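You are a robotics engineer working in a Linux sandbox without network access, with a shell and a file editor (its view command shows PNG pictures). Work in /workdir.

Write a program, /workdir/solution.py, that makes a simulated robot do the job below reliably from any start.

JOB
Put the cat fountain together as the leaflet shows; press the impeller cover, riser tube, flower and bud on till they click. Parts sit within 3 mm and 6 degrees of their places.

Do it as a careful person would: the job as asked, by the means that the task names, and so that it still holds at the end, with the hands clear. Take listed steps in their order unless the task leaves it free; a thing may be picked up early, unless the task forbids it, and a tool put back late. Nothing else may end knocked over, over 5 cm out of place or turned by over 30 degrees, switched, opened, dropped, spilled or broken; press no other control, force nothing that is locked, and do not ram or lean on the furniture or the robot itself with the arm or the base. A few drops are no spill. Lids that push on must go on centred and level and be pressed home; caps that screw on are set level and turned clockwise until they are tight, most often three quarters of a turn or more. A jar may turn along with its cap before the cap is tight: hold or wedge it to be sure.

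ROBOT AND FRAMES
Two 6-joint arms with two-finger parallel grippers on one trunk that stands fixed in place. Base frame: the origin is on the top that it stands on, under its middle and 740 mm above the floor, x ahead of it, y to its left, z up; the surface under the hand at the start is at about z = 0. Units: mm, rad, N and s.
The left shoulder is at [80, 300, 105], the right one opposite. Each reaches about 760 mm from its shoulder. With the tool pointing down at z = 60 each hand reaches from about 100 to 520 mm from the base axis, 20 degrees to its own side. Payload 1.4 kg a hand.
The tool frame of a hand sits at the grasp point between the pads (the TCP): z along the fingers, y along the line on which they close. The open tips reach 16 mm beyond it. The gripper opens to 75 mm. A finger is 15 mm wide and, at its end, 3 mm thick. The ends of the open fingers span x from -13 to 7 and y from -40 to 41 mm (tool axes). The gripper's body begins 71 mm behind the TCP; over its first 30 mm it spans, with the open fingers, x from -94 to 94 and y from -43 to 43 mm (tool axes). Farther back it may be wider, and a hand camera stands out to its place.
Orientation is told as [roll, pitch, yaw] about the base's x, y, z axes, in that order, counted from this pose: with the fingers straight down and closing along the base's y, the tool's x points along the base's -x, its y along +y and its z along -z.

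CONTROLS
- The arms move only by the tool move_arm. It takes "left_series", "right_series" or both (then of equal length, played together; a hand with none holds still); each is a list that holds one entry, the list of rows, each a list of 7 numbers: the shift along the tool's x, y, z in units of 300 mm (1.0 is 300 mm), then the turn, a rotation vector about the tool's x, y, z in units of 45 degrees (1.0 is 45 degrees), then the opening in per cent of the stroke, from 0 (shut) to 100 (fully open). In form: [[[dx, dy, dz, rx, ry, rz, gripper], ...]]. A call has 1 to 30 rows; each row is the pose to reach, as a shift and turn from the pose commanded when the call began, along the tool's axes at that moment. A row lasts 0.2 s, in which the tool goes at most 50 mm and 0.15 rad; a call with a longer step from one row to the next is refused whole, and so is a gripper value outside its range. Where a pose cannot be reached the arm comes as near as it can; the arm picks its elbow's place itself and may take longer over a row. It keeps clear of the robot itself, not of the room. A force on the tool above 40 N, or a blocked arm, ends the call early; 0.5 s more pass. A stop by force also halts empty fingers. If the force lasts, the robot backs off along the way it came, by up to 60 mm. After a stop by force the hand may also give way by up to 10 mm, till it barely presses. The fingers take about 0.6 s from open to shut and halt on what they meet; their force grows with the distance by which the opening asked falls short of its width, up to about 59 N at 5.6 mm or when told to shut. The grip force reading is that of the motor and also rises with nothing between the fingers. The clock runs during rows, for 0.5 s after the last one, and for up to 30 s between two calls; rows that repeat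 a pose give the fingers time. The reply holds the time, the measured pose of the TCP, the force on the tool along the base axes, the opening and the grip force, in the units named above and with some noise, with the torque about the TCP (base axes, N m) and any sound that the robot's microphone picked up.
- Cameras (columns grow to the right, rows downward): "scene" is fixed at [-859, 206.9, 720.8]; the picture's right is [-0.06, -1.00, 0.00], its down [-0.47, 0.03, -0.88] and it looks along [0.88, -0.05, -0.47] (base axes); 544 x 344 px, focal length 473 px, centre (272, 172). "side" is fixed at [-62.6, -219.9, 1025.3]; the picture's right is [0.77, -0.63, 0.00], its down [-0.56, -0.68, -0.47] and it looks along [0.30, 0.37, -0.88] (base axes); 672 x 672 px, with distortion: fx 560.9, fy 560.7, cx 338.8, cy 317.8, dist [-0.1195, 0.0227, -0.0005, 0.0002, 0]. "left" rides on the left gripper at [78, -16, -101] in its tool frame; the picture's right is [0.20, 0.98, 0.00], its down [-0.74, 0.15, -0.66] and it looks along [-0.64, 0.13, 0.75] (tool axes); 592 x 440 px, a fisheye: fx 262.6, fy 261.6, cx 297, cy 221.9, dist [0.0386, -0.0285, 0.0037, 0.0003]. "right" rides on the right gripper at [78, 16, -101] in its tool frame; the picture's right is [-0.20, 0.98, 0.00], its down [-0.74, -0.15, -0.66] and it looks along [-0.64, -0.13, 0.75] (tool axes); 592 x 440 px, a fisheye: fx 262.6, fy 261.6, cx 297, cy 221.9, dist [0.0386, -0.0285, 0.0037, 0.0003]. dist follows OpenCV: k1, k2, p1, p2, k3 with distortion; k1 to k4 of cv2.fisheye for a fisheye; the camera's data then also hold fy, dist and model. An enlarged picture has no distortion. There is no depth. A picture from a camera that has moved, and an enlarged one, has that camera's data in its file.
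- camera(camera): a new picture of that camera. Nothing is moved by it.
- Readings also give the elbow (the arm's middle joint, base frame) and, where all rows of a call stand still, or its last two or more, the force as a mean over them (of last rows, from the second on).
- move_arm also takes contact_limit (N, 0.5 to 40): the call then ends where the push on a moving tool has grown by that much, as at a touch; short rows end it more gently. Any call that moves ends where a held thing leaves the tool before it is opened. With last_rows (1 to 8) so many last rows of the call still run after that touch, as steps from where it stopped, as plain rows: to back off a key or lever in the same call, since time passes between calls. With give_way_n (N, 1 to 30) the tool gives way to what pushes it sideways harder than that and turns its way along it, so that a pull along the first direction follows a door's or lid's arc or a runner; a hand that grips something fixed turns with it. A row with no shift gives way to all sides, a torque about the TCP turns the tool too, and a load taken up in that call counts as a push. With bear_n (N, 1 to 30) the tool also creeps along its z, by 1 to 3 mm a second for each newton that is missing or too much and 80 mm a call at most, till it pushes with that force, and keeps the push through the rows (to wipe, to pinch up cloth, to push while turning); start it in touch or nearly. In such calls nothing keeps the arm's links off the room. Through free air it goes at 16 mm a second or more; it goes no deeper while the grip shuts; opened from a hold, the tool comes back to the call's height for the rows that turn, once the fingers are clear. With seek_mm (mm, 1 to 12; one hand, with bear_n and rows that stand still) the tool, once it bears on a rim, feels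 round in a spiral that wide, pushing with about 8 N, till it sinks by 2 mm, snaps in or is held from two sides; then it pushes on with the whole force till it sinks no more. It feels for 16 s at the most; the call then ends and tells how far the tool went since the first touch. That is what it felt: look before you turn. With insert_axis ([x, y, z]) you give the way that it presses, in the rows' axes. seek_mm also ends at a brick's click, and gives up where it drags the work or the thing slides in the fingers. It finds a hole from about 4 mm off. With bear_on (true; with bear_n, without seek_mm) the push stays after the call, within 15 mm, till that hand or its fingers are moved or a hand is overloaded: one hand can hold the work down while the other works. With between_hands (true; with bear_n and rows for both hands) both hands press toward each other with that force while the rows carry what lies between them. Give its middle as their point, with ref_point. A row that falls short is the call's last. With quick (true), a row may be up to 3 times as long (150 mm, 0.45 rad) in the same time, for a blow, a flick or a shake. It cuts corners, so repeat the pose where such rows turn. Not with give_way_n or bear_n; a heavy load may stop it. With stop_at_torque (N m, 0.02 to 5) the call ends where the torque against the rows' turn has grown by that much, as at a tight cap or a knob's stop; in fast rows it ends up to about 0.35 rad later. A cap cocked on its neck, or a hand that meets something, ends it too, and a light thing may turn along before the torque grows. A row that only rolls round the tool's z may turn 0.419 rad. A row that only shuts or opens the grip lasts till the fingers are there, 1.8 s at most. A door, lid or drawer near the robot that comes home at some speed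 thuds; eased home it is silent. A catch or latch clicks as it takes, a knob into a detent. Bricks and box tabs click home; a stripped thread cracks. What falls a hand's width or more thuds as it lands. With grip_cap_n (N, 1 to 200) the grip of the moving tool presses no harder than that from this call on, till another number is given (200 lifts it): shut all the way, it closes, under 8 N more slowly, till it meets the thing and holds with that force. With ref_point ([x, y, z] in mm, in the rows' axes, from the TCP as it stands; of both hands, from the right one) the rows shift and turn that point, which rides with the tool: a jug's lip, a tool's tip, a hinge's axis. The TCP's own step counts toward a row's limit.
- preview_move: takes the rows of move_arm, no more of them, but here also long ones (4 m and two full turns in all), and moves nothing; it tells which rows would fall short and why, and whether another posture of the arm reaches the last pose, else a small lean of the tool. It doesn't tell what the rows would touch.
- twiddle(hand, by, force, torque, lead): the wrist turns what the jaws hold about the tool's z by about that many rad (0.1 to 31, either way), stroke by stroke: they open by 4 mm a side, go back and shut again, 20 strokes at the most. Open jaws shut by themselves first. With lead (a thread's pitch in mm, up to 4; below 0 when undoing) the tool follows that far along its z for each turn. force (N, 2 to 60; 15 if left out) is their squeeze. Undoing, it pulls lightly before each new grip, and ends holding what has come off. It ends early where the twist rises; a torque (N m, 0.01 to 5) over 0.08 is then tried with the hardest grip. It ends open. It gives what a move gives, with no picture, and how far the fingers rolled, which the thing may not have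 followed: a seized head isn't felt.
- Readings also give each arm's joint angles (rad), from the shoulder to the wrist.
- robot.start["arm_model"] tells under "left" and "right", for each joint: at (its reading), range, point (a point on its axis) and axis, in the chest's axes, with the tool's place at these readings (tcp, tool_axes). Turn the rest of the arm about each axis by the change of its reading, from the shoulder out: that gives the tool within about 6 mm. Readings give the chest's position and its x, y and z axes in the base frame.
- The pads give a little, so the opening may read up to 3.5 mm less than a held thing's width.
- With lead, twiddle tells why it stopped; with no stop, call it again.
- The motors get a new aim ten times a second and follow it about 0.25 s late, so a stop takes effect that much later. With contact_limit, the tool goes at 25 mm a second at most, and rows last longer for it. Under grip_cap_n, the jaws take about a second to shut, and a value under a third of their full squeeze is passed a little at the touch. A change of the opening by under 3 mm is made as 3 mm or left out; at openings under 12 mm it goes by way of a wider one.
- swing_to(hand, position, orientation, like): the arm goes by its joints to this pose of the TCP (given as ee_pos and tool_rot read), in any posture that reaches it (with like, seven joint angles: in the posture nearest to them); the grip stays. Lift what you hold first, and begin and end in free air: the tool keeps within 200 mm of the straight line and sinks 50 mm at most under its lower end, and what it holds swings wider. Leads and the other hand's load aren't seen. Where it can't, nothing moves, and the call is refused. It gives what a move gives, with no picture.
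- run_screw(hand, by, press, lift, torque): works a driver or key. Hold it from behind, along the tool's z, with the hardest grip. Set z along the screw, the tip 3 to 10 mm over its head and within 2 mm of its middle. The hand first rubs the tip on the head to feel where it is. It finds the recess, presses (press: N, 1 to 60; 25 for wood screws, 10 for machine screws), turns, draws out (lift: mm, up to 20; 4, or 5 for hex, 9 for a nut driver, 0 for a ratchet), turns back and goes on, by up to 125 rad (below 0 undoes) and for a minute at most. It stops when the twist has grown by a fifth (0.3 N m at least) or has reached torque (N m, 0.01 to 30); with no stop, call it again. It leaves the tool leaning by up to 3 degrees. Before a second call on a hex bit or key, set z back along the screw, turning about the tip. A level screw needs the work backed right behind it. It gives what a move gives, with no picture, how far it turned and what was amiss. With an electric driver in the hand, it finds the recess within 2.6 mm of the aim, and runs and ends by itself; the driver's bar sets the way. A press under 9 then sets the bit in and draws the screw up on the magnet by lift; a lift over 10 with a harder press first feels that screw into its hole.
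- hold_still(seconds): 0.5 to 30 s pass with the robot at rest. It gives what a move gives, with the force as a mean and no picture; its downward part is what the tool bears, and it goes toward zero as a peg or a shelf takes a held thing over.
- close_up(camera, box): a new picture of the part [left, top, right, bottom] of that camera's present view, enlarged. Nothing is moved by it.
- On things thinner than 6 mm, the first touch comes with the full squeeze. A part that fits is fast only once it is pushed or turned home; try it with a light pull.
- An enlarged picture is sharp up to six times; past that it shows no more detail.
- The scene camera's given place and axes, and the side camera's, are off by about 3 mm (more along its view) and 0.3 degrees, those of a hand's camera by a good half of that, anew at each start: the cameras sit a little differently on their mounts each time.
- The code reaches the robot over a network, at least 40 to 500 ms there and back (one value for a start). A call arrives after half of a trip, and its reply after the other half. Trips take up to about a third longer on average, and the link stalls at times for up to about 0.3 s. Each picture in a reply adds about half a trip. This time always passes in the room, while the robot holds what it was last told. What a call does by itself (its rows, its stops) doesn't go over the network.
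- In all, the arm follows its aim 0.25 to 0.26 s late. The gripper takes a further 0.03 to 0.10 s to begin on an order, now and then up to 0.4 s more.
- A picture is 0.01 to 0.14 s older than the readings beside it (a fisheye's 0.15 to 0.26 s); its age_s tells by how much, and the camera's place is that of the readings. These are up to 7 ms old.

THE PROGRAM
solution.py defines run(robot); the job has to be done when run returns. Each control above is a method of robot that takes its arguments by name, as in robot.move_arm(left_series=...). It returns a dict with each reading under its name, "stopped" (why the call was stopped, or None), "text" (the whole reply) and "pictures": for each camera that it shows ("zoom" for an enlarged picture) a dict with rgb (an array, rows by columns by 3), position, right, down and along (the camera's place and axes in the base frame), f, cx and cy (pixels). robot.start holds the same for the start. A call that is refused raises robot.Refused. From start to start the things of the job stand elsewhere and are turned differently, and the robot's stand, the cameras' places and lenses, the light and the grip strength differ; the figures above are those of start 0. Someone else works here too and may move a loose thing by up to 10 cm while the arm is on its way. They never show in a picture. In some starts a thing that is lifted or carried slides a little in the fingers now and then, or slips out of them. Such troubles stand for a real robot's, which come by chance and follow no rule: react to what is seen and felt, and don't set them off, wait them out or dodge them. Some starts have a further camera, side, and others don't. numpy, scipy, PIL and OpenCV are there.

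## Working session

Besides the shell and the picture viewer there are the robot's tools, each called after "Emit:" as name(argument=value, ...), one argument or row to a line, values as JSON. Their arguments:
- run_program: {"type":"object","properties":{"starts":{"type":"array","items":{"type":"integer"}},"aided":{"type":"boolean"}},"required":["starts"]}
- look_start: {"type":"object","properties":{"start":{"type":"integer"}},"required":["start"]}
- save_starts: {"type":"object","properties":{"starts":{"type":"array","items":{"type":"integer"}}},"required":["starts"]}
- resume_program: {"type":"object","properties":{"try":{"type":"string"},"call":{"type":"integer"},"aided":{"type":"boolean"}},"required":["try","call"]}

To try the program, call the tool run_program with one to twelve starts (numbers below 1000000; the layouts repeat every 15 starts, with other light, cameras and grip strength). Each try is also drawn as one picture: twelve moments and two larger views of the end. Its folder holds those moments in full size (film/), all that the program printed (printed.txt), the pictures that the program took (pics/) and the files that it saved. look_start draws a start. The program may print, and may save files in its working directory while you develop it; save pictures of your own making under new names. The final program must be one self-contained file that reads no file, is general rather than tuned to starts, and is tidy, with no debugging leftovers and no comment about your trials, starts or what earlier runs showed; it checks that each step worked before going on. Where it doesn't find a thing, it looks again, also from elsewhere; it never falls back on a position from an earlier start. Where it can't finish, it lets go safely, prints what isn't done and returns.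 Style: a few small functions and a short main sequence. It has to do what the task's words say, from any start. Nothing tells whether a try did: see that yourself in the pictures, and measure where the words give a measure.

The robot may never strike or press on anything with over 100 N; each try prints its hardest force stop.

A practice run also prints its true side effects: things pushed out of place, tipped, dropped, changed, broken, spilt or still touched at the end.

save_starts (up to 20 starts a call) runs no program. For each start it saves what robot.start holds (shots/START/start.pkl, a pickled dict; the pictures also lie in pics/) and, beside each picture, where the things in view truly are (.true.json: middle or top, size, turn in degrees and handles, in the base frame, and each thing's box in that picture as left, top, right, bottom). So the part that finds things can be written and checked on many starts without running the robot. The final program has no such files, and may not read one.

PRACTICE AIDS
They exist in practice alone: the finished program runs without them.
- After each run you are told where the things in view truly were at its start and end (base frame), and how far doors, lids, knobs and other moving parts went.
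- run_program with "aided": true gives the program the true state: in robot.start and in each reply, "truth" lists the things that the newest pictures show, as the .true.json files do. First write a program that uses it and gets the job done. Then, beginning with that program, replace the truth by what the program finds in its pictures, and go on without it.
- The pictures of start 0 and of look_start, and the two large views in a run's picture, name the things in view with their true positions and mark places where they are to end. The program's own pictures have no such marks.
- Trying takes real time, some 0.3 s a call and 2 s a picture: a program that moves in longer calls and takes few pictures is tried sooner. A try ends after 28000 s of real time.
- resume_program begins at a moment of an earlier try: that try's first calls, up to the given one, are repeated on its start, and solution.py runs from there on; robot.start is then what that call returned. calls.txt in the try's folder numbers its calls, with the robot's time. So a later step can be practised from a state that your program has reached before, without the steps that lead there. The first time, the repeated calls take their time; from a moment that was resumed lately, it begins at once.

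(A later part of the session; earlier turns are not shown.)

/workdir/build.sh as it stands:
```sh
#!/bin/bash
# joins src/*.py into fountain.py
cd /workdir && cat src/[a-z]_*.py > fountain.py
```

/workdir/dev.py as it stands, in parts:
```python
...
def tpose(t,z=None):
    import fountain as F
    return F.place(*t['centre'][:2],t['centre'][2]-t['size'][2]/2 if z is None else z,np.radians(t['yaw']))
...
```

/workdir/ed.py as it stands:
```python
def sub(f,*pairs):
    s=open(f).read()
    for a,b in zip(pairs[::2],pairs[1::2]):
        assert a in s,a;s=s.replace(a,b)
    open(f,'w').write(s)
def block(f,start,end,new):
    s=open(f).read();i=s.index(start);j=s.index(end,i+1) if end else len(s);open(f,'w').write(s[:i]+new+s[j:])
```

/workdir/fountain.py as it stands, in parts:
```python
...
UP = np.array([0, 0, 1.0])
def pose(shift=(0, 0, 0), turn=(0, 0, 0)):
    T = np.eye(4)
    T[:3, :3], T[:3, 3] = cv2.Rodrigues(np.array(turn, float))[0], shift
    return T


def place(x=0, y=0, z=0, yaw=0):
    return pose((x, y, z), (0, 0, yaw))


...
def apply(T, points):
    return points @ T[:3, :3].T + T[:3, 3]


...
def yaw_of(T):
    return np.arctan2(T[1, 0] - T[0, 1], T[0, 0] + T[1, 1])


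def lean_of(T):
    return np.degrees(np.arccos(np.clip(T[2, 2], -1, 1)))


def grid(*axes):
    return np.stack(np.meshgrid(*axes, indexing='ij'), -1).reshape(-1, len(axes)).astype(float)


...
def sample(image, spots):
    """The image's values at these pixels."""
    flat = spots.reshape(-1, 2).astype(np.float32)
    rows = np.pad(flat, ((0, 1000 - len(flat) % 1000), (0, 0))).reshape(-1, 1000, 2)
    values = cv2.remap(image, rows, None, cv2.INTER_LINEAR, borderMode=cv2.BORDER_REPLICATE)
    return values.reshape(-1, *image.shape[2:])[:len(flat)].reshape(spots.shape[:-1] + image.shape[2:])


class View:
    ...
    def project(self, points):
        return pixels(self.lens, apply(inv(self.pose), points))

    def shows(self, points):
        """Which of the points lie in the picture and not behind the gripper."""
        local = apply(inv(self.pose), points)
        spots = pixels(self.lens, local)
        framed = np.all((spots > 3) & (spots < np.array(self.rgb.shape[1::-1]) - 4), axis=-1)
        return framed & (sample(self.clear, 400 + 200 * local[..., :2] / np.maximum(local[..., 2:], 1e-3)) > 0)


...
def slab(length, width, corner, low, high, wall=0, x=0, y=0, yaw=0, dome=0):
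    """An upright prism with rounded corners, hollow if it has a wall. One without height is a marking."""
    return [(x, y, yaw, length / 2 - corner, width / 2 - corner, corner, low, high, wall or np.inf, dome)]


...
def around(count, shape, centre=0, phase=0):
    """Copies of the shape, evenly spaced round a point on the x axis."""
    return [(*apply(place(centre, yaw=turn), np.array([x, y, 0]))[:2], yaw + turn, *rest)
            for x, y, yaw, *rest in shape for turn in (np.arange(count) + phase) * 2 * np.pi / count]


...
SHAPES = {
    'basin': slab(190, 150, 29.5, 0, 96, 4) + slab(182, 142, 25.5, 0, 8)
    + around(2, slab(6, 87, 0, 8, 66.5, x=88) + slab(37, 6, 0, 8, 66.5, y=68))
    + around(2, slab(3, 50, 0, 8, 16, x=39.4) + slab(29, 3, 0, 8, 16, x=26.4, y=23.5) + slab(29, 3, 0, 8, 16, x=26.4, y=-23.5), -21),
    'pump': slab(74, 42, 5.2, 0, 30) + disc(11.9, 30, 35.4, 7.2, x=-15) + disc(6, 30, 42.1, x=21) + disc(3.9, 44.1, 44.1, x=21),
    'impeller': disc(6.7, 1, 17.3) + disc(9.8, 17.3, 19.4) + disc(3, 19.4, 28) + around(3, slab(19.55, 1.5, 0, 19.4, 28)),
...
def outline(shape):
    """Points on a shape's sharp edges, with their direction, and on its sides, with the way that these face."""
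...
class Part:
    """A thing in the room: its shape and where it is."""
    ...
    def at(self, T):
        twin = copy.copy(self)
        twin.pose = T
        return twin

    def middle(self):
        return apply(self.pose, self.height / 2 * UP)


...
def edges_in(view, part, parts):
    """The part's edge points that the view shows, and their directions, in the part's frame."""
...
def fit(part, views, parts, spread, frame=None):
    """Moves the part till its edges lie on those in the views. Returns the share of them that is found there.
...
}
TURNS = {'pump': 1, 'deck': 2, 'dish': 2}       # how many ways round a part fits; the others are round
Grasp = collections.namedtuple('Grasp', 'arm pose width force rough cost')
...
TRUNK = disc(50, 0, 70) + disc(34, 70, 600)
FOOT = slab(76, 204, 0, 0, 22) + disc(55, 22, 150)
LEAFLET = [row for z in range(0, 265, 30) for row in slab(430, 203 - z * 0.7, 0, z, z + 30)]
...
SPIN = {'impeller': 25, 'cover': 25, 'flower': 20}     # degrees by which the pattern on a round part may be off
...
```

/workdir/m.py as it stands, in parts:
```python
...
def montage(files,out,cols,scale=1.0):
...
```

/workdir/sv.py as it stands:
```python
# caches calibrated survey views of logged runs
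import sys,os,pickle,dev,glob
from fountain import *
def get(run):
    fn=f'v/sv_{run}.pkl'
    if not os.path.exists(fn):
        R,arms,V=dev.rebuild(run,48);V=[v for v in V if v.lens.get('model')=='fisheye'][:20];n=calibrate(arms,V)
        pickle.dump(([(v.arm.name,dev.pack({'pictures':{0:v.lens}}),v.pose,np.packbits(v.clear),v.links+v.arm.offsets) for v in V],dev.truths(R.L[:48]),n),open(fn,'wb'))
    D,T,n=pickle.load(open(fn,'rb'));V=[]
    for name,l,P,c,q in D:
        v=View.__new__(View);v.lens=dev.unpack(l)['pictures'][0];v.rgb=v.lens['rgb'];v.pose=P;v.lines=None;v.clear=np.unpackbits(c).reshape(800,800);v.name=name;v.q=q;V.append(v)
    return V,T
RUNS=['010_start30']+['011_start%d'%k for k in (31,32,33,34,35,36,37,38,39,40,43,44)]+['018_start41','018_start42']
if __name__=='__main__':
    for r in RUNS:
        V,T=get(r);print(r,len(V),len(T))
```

```bash
cd /workdir && export OMP_NUM_THREADS=1; cat > src/f_find.py <<'E'
# ---------------------------------------------------------------- finding

# The logarithms of red to green, green to blue and green, less those of the table's wood.
WOOD, PALE, BLACK, BLUE, GREEN, YELLOW, SKY = range(7)
PALETTE = np.array([(0, 0, 0), (-0.22, -0.31, 0.35), (-0.22, -0.32, -0.75), (-0.68, -0.72, -0.1), (-0.58, 0.55, 0),
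                    (-0.04, 0.75, 0.5), (-0.42, -0.4, 0.5)])
LOOKS = {'leaflet': (10, PALE), 'basin': (88, PALE), 'dish': (10, PALE), 'deck': (3, PALE), 'tube': (50, GREEN),
         'stand': (3, SKY), 'pump': (17, BLACK), 'filter': (10, BLACK), 'flower': (17, PALE), 'sleeve': (17, BLUE),
         'cover': (10, PALE), 'bud': (10, YELLOW), 'impeller': (17, PALE)}     # the height at which each shows best


def tint(rgb):
    return np.log(rgb + 6.0) @ [[1, 0, 0], [-1, 1, 1], [0, -1, 0]]


def wood_tint(views):
    points = grid(np.arange(100, 500, 15), np.arange(-400, 400, 15), [0])
    tints = np.vstack([tint(sample(view.rgb, view.project(points[view.shows(points)]))) for view in views])
    return np.median(tints[tints[:, :2].sum(1) > 0.45], axis=0)


class Chart:
    """A map of the table: which colours the views show at each spot, at any height."""

    def __init__(self, views, low=(-160, -920), high=(960, 920), cell=4):
        self.views, self.cell, self.layers = views, cell, {}
        self.area = np.dstack(np.meshgrid(*(np.arange(a, b, cell) for a, b in zip(low, high)), [0.0], indexing='ij'))
        scale = np.array([1, 0.7, 0.15])
        self.colours = [cdist((tint(view.rgb).reshape(-1, 3) - view.arm.wood) * scale, PALETTE * scale).argmin(1)
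                        .reshape(view.rgb.shape[:2]) for view in views]

    def layer(self, z):
        if z not in self.layers:
            points = self.area.reshape(-1, 3) + z * UP
            votes = np.zeros((len(points), len(PALETTE)), np.float32)
            for view, colours in zip(self.views, self.colours):
                shown = np.flatnonzero(view.shows(points))
                column, row = np.rint(view.project(points[shown])).astype(int).T
                votes[shown, colours[row, column]] += (norm(points[shown] - view.pose[:3, 3], axis=1) / 400) ** -3
            self.layers[z] = (votes / (votes.sum(1, keepdims=True) + 0.05)).reshape(*self.area.shape[:2], -1)
        return self.layers[z]

    def guesses(self, part, z, colour, others, count):
        """The likeliest poses of a part that rests as this one does: its colour within its outline, bare wood around."""
        layer, taken = self.layer(z), np.zeros(self.area.shape[:2], np.uint8)
        for thing in others:
            stamp(taken, (apply(thing.pose, thing.outline[0]) - self.area[0, 0]) / self.cell)
        bare = np.maximum(np.minimum(layer[..., WOOD] * 3, 1), taken)
        filled = (1 - bare) * np.minimum(layer[..., colour] * 3, 1)
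        size, band = int(part.radius / self.cell) + 8, np.ones((2 * round(8 / self.cell) + 1,) * 2)
        turns = [0] if part.kind not in TURNS and lean_of(part.pose) < 1 else np.arange(0, np.pi, max(6 / part.radius, 0.05))
        scores = []
        for turn in turns:
            inside = stamp(np.zeros((2 * size + 1,) * 2, np.float32), apply(place(yaw=turn) @ part.pose, part.outline[0]) / self.cell + size)
            beside = cv2.dilate(inside, band) - inside
            scores.append(cv2.filter2D(filled, -1, inside / inside.sum()) ** 2 * cv2.filter2D(bare, -1, beside / beside.sum()))
        score, turn = np.max(scores, 0), np.take(turns, np.argmax(scores, 0))
        for _ in range(count):
            best = np.unravel_index(score.argmax(), score.shape)
            yield score[best], place(*self.area[best], turn[best]) @ part.pose
            score[norm(self.area - self.area[best], axis=2) < part.radius] = 0


def stamp(image, points):
    return cv2.fillConvexPoly(image, cv2.convexHull(np.int32(points[:, 1::-1] * 16)), 1, shift=4)


E
python - <<'E'
from ed import *
sub('src/e_plan.py',"TURNS = {'pump': 1, 'deck': 2, 'dish': 2}  ","TURNS = {'pump': 1, 'deck': 2, 'dish': 2, 'basin': 1, 'stand': 1, 'leaflet': 2}")
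E
./build.sh; cat > t7.py <<'E'
import sv,dev,m,sys,time,types
from fountain import *
PC={k:Part(k,np.eye(4)) for k in SHAPES};PC['leaflet']=Part('leaflet',np.eye(4),slab(420,193,1,0,20))
ims=[]
for r in sv.RUNS[int(sys.argv[1])::2]:
    V,T=sv.get(r);t0=time.time()
    for name in('left','right'):
        W=[v for v in V if v.name==name];a=types.SimpleNamespace(wood=wood_tint(W))
        for v in W:v.arm=a
    C=Chart(V);things=[Part('trunk',place(),TRUNK)]+[Part('foot',place(60,y),FOOT) for y in(300,-300)];o=[]
    for k in [*LOOKS]:
      for rep in range(1+(k=='filter')):
        G=list(C.guesses(PC[k],*LOOKS[k],things,3));ts=[dev.tpose(t) for n,t in T if n==k]
        e=[min(norm((g-t)[:2,3]) for t in ts) for s,g in G];i=int(np.argmin(np.array(e)>25))
        o.append('%s %s%.0fmm %.2f/%.2f'%(k[:3],'!!' if i or e[i]>25 else '',e[i],G[i][0],max(s for (s,g),d in zip(G,e) if d>25)));things.append(PC[k].at(G[i][1]))
    print(r[-2:],' | '.join(o).replace('0.','.'),'%.0fs'%(time.time()-t0),flush=True)
    ims.append((C.layer(10)@[(60,120,180),(230,230,230),(30,30,30),(255,0,0),(0,200,0),(0,255,255),(255,220,150)]).astype(np.uint8)[::-1,::-1])
m.montage(ims,'v/a%s.png'%sys.argv[1],3)
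E
python t7.py 0 > /tmp/a & python t7.py 1; wait; cat /tmp/a
```

```text
Traceback (most recent call last):
  File "/workdir/t7.py", line 15, in <module>
    o.append('%s %s%.0fmm %.2f/%.2f'%(k[:3],'!!' if i or e[i]>25 else '',e[i],G[i][0],max(s for (s,g),d in zip(G,e) if d>25)));things.append(PC[k].at(G[i][1]))
                                                                                      ~~~^^^^^^^^^^^^^^^^^^^^^^^^^^^^^^^^^^^
ValueError: max() iterable argument is empty
Traceback (most recent call last):
  File "/workdir/t7.py", line 15, in <module>
    o.append('%s %s%.0fmm %.2f/%.2f'%(k[:3],'!!' if i or e[i]>25 else '',e[i],G[i][0],max(s for (s,g),d in zip(G,e) if d>25)));things.append(PC[k].at(G[i][1]))
                                                                                      ~~~^^^^^^^^^^^^^^^^^^^^^^^^^^^^^^^^^^^
ValueError: max() iterable argument is empty
```

View /workdir/v/a0.png

```text
The path /workdir/v/a0.png does not exist. Please provide a valid path.
```

```bash
cd /workdir && export OMP_NUM_THREADS=1; sed -i 's/max(s for (s,g),d in zip(G,e) if d>25)/max([0]+[s for (s,g),d in zip(G,e) if d>25])/' t7.py; sed -i 's/< part.radius\] = 0/< part.radius] = -1/' src/f_find.py; ./build.sh; python t7.py 0 > /tmp/a & python t7.py 1; wait; cat /tmp/a
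```

```text
31 lea 6mm .60/.46 | bas 2mm .84/.35 | dis 2mm .83/.58 | dec 2mm .91/.46 | tub 1mm .40/.00 | sta 3mm .79/.16 | pum 4mm .57/.36 | fil 4mm .54/.36 | fil 5mm .43/.36 | flo 1mm .85/.40 | sle 1mm .62/.15 | cov 4mm .49/.42 | bud 2mm .59/.00 | imp !!3mm .41/.49 6s
33 lea 1mm .54/.34 | bas 3mm .80/.37 | dis 3mm .82/.61 | dec 2mm .91/.30 | tub 1mm .56/.00 | sta 2mm .74/.34 | pum 4mm .63/.49 | fil 3mm .46/.42 | fil 5mm .46/.42 | flo 3mm .79/.40 | sle 2mm .62/.13 | cov !!351mm .45/.45 | bud 2mm .64/.00 | imp !!2mm .57/.65 6s
35 lea 4mm .55/.55 | bas 2mm .75/.44 | dis 0mm .82/.60 | dec 1mm .90/.49 | tub 1mm .57/.01 | sta 2mm .74/.35 | pum 3mm .54/.46 | fil 3mm .51/.44 | fil 4mm .48/.44 | flo 2mm .93/.42 | sle 4mm .62/.23 | cov 3mm .59/.47 | bud 2mm .50/.00 | imp !!2mm .57/.60 6s
37 lea 9mm .55/.40 | bas 6mm .88/.37 | dis 10mm .78/.61 | dec 2mm .90/.54 | tub 7mm .52/.01 | sta 8mm .77/.14 | pum !!944mm .61/.61 | fil !!564mm .49/.49 | fil !!682mm .48/.48 | flo 5mm .78/.55 | sle 2mm .49/.07 | cov !!847mm .58/.58 | bud 7mm .28/.00 | imp !!715mm .55/.55 6s
39 lea 3mm .60/.45 | bas 2mm .79/.34 | dis 3mm .85/.62 | dec 0mm .89/.42 | tub 14mm .55/.05 | sta 4mm .73/.16 | pum 3mm .66/.58 | fil 4mm .58/.41 | fil 7mm .41/.41 | flo 4mm .73/.35 | sle 1mm .62/.18 | cov 4mm .45/.41 | bud 1mm .60/.00 | imp 1mm .77/.47 6s
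43 lea !!0mm .54/.61 | bas 2mm .76/.38 | dis 2mm .84/.63 | dec 3mm .88/.64 | tub 3mm .56/.13 | sta 2mm .76/.29 | pum 7mm .70/.46 | fil !!4mm .43/.44 | fil !!8mm .43/.44 | flo 2mm .81/.42 | sle 6mm .58/.12 | cov 9mm .51/.42 | bud 3mm .60/.00 | imp 3mm .66/.54 6s
41 lea 2mm .55/.36 | bas 4mm .90/.38 | dis 3mm .85/.56 | dec 0mm .89/.54 | tub 3mm .49/.01 | sta 5mm .73/.27 | pum 4mm .68/.49 | fil 5mm .44/.43 | fil 4mm .43/.43 | flo 5mm .83/.41 | sle 4mm .47/.08 | cov 4mm .67/.44 | bud 2mm .64/.00 | imp !!769mm .53/.53 6s
30 lea 2mm .66/.47 | bas 2mm .82/.38 | dis 4mm .81/.61 | dec 1mm .90/.45 | tub 11mm .49/.04 | sta 3mm .73/.15 | pum 2mm .64/.47 | fil 1mm .58/.42 | fil 6mm .45/.42 | flo 1mm .77/.39 | sle 6mm .62/.00 | cov 0mm .52/.39 | bud 1mm .59/.00 | imp 1mm .63/.48 6s
32 lea 2mm .53/.37 | bas 2mm .88/.40 | dis 0mm .83/.60 | dec 2mm .91/.50 | tub 2mm .55/.00 | sta 3mm .74/.33 | pum 3mm .75/.46 | fil 1mm .50/.43 | fil 2mm .50/.43 | flo 4mm .86/.42 | sle 3mm .53/.14 | cov 5mm .57/.45 | bud 1mm .55/.00 | imp !!736mm .53/.53 6s
34 lea 2mm .52/.51 | bas 1mm .84/.39 | dis 2mm .81/.54 | dec 4mm .86/.50 | tub 3mm .55/.06 | sta 4mm .74/.37 | pum 7mm .64/.42 | fil 4mm .48/.41 | fil 4mm .47/.41 | flo 2mm .79/.38 | sle 7mm .58/.15 | cov !!7mm .47/.48 | bud 1mm .62/.00 | imp !!884mm .62/.62 6s
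36 lea 1mm .59/.44 | bas 2mm .89/.34 | dis 5mm .83/.59 | dec 3mm .91/.43 | tub 1mm .54/.01 | sta 5mm .79/.24 | pum 6mm .59/.52 | fil 4mm .49/.48 | fil !!4mm .45/.48 | flo 5mm .82/.37 | sle 4mm .53/.09 | cov 5mm .52/.45 | bud 2mm .57/.00 | imp !!4mm .45/.45 6s
38 lea 5mm .59/.47 | bas 2mm .87/.45 | dis 3mm .86/.62 | dec 2mm .90/.46 | tub 14mm .46/.02 | sta 3mm .75/.17 | pum 1mm .58/.40 | fil 3mm .57/.51 | fil !!6mm .42/.51 | flo 4mm .77/.39 | sle 10mm .57/.00 | cov 4mm .51/.44 | bud 3mm .64/.00 | imp !!801mm .70/.70 6s
40 lea 3mm .59/.45 | bas 2mm .83/.45 | dis 1mm .84/.58 | dec 2mm .89/.47 | tub 13mm .47/.02 | sta 1mm .77/.14 | pum 1mm .42/.38 | fil 4mm .46/.43 | fil 3mm .45/.43 | flo 4mm .74/.38 | sle 2mm .64/.28 | cov 0mm .49/.41 | bud 4mm .19/.00 | imp !!1mm .43/.51 6s
44 lea 6mm .58/.44 | bas 1mm .85/.37 | dis 0mm .85/.62 | dec 3mm .92/.44 | tub 7mm .50/.01 | sta 1mm .76/.14 | pum 4mm .55/.35 | fil 1mm .47/.32 | fil 4mm .38/.32 | flo 3mm .79/.41 | sle 6mm .60/.11 | cov 3mm .60/.43 | bud 4mm .56/.00 | imp 2mm .62/.54 6s
42 lea 0mm .60/.40 | bas 3mm .91/.43 | dis 3mm .84/.59 | dec 4mm .90/.57 | tub 3mm .54/.00 | sta 1mm .79/.21 | pum 2mm .57/.48 | fil 3mm .47/.44 | fil !!2mm .44/.44 | flo 2mm .80/.44 | sle 5mm .61/.12 | cov 6mm .55/.45 | bud 2mm .42/.00 | imp !!758mm .52/.52 5s
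```

View /workdir/v/a0.png

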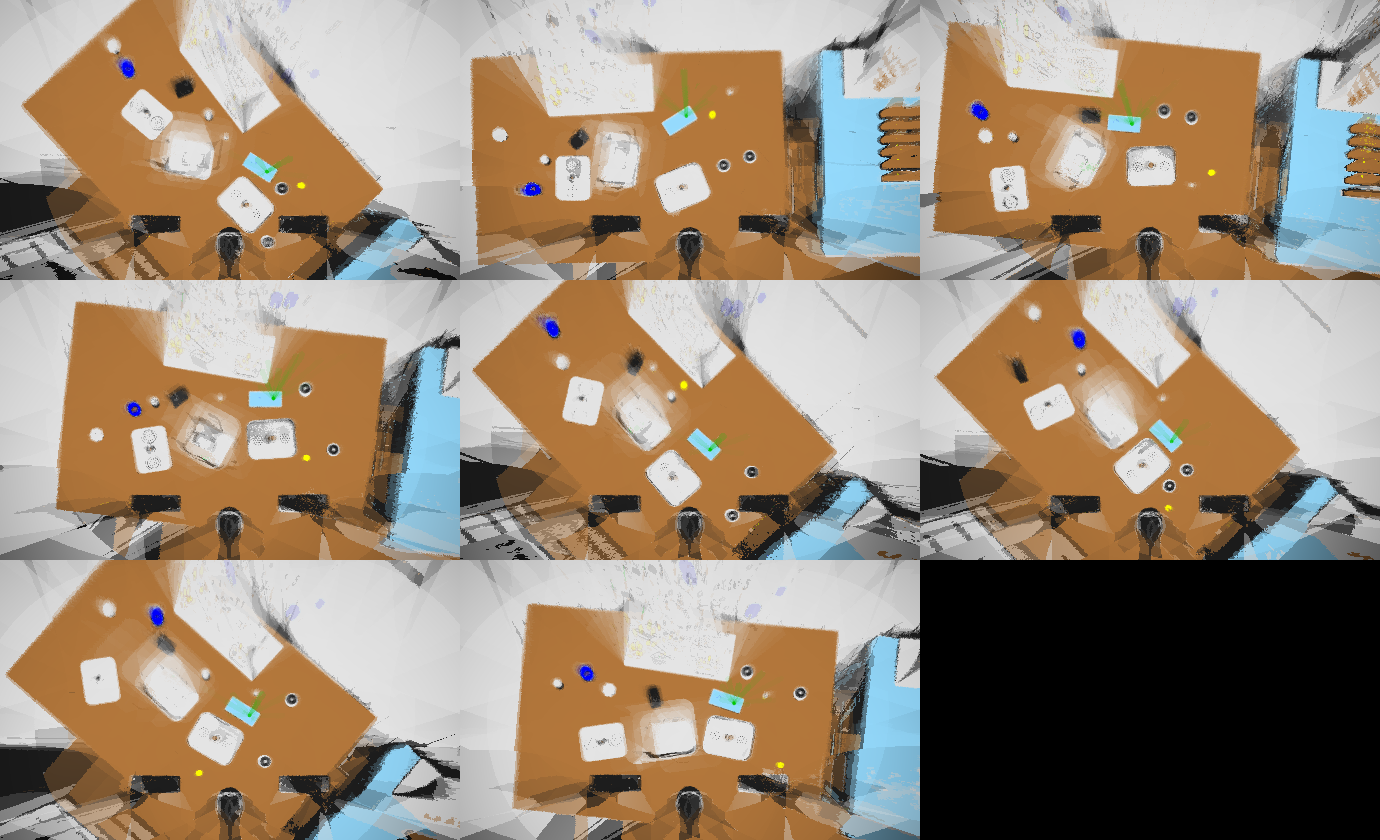

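```bash
cd /workdir && export OMP_NUM_THREADS=1; python - <<'E'
from ed import *
sub('src/f_find.py',"high=(960, 920), cell=4","high=(930, 900), cell=3","low=(-160, -920)","low=(-120, -900)",
"* cv2.filter2D(bare, -1, beside / beside.sum()))","* cv2.filter2D(bare, -1, beside / beside.sum()) ** 3)",
"(votes.sum(1, keepdims=True) + 0.05)","(votes.sum(1, keepdims=True) + 0.2)")
open('src/f_find.py','a').write('''def best_views(part, views, things, count):
    def worth(view):
        return len(edges_in(view, part, [part] + things)[0]) / norm(part.middle() - view.pose[:3, 3]) ** 2

    return sorted(views, key=worth)[-count:]


''')
block('t7.py',"        G=list(","    print(r[-2:]","""        ts=[dev.tpose(t) for n,t in T if n==k];G=[]
        for s,g in C.guesses(PC[k],*LOOKS[k],things,4):
            if G and s<.5*G[0][1]:break
            g=g@place(z=6*(k=='tube'));W=best_views(PC[k].at(g),V,things,4)
            for f in range(1+(TURNS.get(k)==1)):
                p=PC[k].at(g@place(yaw=f*np.pi));q=fit(p,W,things,(5,5,1.5,.3,.3,SPIN.get(k,3))) if k!='leaflet' else 1;G.append((s*q*q,s,q,p))
        e=[min(norm((g[3].pose-t)[:2,3])+(99*(np.cos(yaw_of(g[3].pose@inv(t)))<0) if k=='basin' else 0) for t in ts) for g in G]
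        good=max([(*g[:3],d,g[3]) for g,d in zip(G,e) if d<25],default=(0,0,0,0,G[0][3]));bad=max([g[:3] for g,d in zip(G,e) if d>=25],default=None)
        o.append('%s %.0fmm %.2f %.2f'%(k[:3],good[3],*good[1:3])+(' /%.2f %.2f'%bad[1:]+'!!'*int(bad[0]>good[0]) if bad else ''));things.append(good[4] if k!='leaflet' else Part(k,good[4].pose,LEAFLET))
""")
E
./build.sh; python t7.py 0 > /tmp/a & python t7.py 1; wait; cat /tmp/a
```

```text
31 lea 6mm .29 1.00 /.36 1.00!! | bas 1mm .58 .68 /.58 .55 | dis 1mm .79 .72 /.59 .40 | dec 1mm .91 .65 | tub 1mm .12 .71 | sta 1mm .77 .74 | pum 1mm .54 .68 | fil 2mm .55 .75 /.32 .31 | fil 3mm .43 .72 /.32 .31 | flo 2mm .78 .72 | sle 2mm .36 .83 | cov 1mm .41 .48 | bud 2mm .61 .79 | imp 2mm .29 .72 /.23 .33 22s
33 lea 3mm .19 1.00 /.23 1.00!! | bas 0mm .60 .69 /.60 .49 | dis 1mm .82 .74 /.61 .52 | dec 1mm .91 .73 | tub 1mm .31 .70 | sta 2mm .68 .72 | pum 1mm .61 .71 | fil 3mm .46 .71 | fil 2mm .43 .73 | flo 2mm .73 .64 | sle 2mm .42 .84 | cov 1mm .41 .66 /.21 .26 | bud 2mm .74 .65 | imp 1mm .47 .71 /.54 .27 20s
35 lea 0mm .00 .00 /.36 1.00!! | bas 0mm .00 .00 /.11 .28!! | dis 0mm .00 .00 /.60 .54!! | dec 0mm .00 .00 /.19 .21!! | tub 4mm .47 .62 | sta 1mm .73 .74 | pum 1mm .61 .72 | fil 1mm .55 .73 | fil 2mm .49 .72 | flo 2mm .76 .77 | sle 3mm .30 .83 | cov 1mm .72 .71 | bud 2mm .62 .67 | imp 1mm .46 .79 /.26 .00 23s
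37 lea 7mm .22 1.00 /.22 1.00!! | bas 5mm .74 .69 /.74 .49 | dis 8mm .57 .73 /.63 .55 | dec 3mm .86 .76 | tub 8mm .36 .71 | sta 8mm .72 .79 | pum 4mm .47 .74 /.30 .45 | fil 7mm .38 .77 | fil 11mm .21 .72 /.17 .47 | flo 4mm .71 .71 | sle 1mm .47 .85 | cov 4mm .60 .73 | bud 10mm .30 .81 | imp 6mm .32 .77 /.19 .51 22s
39 lea 2mm .25 1.00 /.30 1.00!! | bas 2mm .57 .73 /.57 .55 | dis 1mm .82 .73 /.61 .54 | dec 0mm .90 .76 | tub 2mm .25 .76 | sta 1mm .75 .75 | pum 2mm .68 .78 | fil 2mm .55 .82 | fil 3mm .40 .80 | flo 3mm .66 .71 | sle 1mm .36 .89 | cov 2mm .43 .70 /.27 .23 | bud 2mm .63 .84 | imp 1mm .46 .78 20s
43 lea 0mm .00 .00 /.34 1.00!! | bas 0mm .00 .00 /.24 .27!! | dis 0mm .00 .00 /.53 .46!! | dec 0mm .00 .00 /.22 .12!! | tub 3mm .22 .68 | sta 3mm .70 .76 | pum 4mm .71 .73 | fil 3mm .40 .71 | fil 4mm .37 .69 | flo 4mm .71 .65 | sle 6mm .35 .80 | cov 6mm .36 .51 /.20 .00 | bud 1mm .73 .74 | imp 2mm .53 .77 19s
41 lea 0mm .00 .00 /.30 1.00!! | bas 0mm .00 .00 /.11 .34!! | dis 0mm .00 .00 /.58 .47!! | dec 0mm .00 .00 /.29 .18!! | tub 2mm .40 .60 | sta 3mm .76 .71 | pum 3mm .70 .75 | fil 3mm .45 .75 | fil 1mm .43 .68 | flo 4mm .75 .71 | sle 3mm .44 .82 | cov 4mm .64 .62 | bud 1mm .72 .78 | imp 1mm .29 .73 /.26 .00 22s
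30 lea 6mm .35 1.00 /.32 1.00 | bas 1mm .57 .75 /.57 .56 | dis 1mm .75 .75 /.62 .47 | dec 1mm .91 .80 | tub 1mm .23 .70 | sta 1mm .76 .76 | pum 1mm .49 .77 | fil 1mm .58 .75 | fil 3mm .40 .80 | flo 3mm .66 .75 | sle 1mm .32 .83 | cov 1mm .56 .72 | bud 1mm .67 .82 | imp 1mm .45 .83 21s
32 lea 0mm .00 .00 /.24 1.00!! | bas 0mm .00 .00 /.39 .23!! | dis 1mm .78 .65 | dec 0mm .00 .00 /.13 .33!! | tub 3mm .44 .58 | sta 1mm .72 .65 | pum 1mm .74 .72 | fil 1mm .52 .71 /.27 .20 | fil 1mm .51 .71 /.27 .20 | flo 1mm .72 .73 | sle 6mm .30 .00 | cov 0mm .00 .00 /.24 .37!! | bud 2mm .62 .74 | imp 3mm .28 .62 /.20 .56 21s
34 lea 0mm .00 .00 /.26 1.00!! | bas 0mm .64 .74 /.64 .54 | dis 1mm .82 .79 /.54 .50 | dec 2mm .86 .74 | tub 3mm .45 .76 | sta 1mm .74 .79 | pum 1mm .55 .74 | fil 1mm .51 .76 | fil 1mm .47 .78 | flo 3mm .70 .69 | sle 3mm .28 .88 | cov 3mm .55 .65 | bud 2mm .72 .81 | imp 1mm .30 .82 /.19 .58 20s
36 lea 2mm .24 1.00 /.29 1.00!! | bas 1mm .83 .68 /.83 .50 | dis 1mm .84 .69 /.59 .43 | dec 2mm .92 .77 | tub 2mm .40 .65 | sta 2mm .80 .68 | pum 3mm .60 .75 | fil 1mm .51 .70 | fil 2mm .42 .71 | flo 5mm .72 .75 | sle 2mm .40 .89 | cov 3mm .53 .72 | bud 2mm .58 .80 | imp 2mm .26 .75 /.17 .42 20s
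38 lea 4mm .25 1.00 /.29 1.00!! | bas 1mm .74 .73 /.74 .55 | dis 1mm .86 .69 /.63 .45 | dec 2mm .86 .74 | tub 2mm .22 .73 | sta 1mm .75 .73 | pum 1mm .53 .68 /.31 .26 | fil 2mm .57 .80 /.44 .16 | fil 1mm .40 .74 /.44 .16 | flo 1mm .65 .70 | sle 2mm .25 .77 | cov 2mm .58 .61 | bud 2mm .69 .83 | imp 1mm .32 .70 /.17 .00 21s
40 lea 6mm .25 1.00 /.38 1.00!! | bas 1mm .61 .70 /.61 .53 | dis 2mm .81 .65 /.59 .50 | dec 1mm .89 .76 | tub 2mm .28 .62 | sta 3mm .77 .67 | pum 3mm .39 .70 /.20 .16 | fil 3mm .44 .71 /.25 .20 | fil 1mm .46 .66 /.25 .20 | flo 8mm .62 .68 | sle 3mm .35 .84 | cov 2mm .46 .66 | bud 3mm .25 .69 | imp 1mm .35 .70 21s
44 lea 6mm .25 1.00 /.26 1.00!! | bas 1mm .66 .66 /.66 .50 | dis 2mm .83 .69 /.62 .43 | dec 3mm .83 .66 | tub 2mm .23 .73 | sta 2mm .78 .73 | pum 1mm .46 .61 | fil 1mm .46 .74 /.30 .24 | fil 3mm .37 .71 /.30 .24 | flo 1mm .68 .66 | sle 2mm .31 .77 | cov 1mm .62 .54 | bud 2mm .59 .79 | imp 2mm .42 .68 21s
42 lea 3mm .26 1.00 /.36 1.00!! | bas 1mm .81 .70 /.81 .50 | dis 1mm .84 .74 /.58 .44 | dec 3mm .91 .77 | tub 2mm .24 .71 | sta 1mm .78 .75 | pum 1mm .60 .70 | fil 2mm .43 .78 | fil 1mm .43 .78 | flo 2mm .75 .74 | sle 2mm .44 .85 | cov 3mm .62 .52 | bud 1mm .48 .85 | imp 1mm .30 .75 /.17 .26 20s
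```

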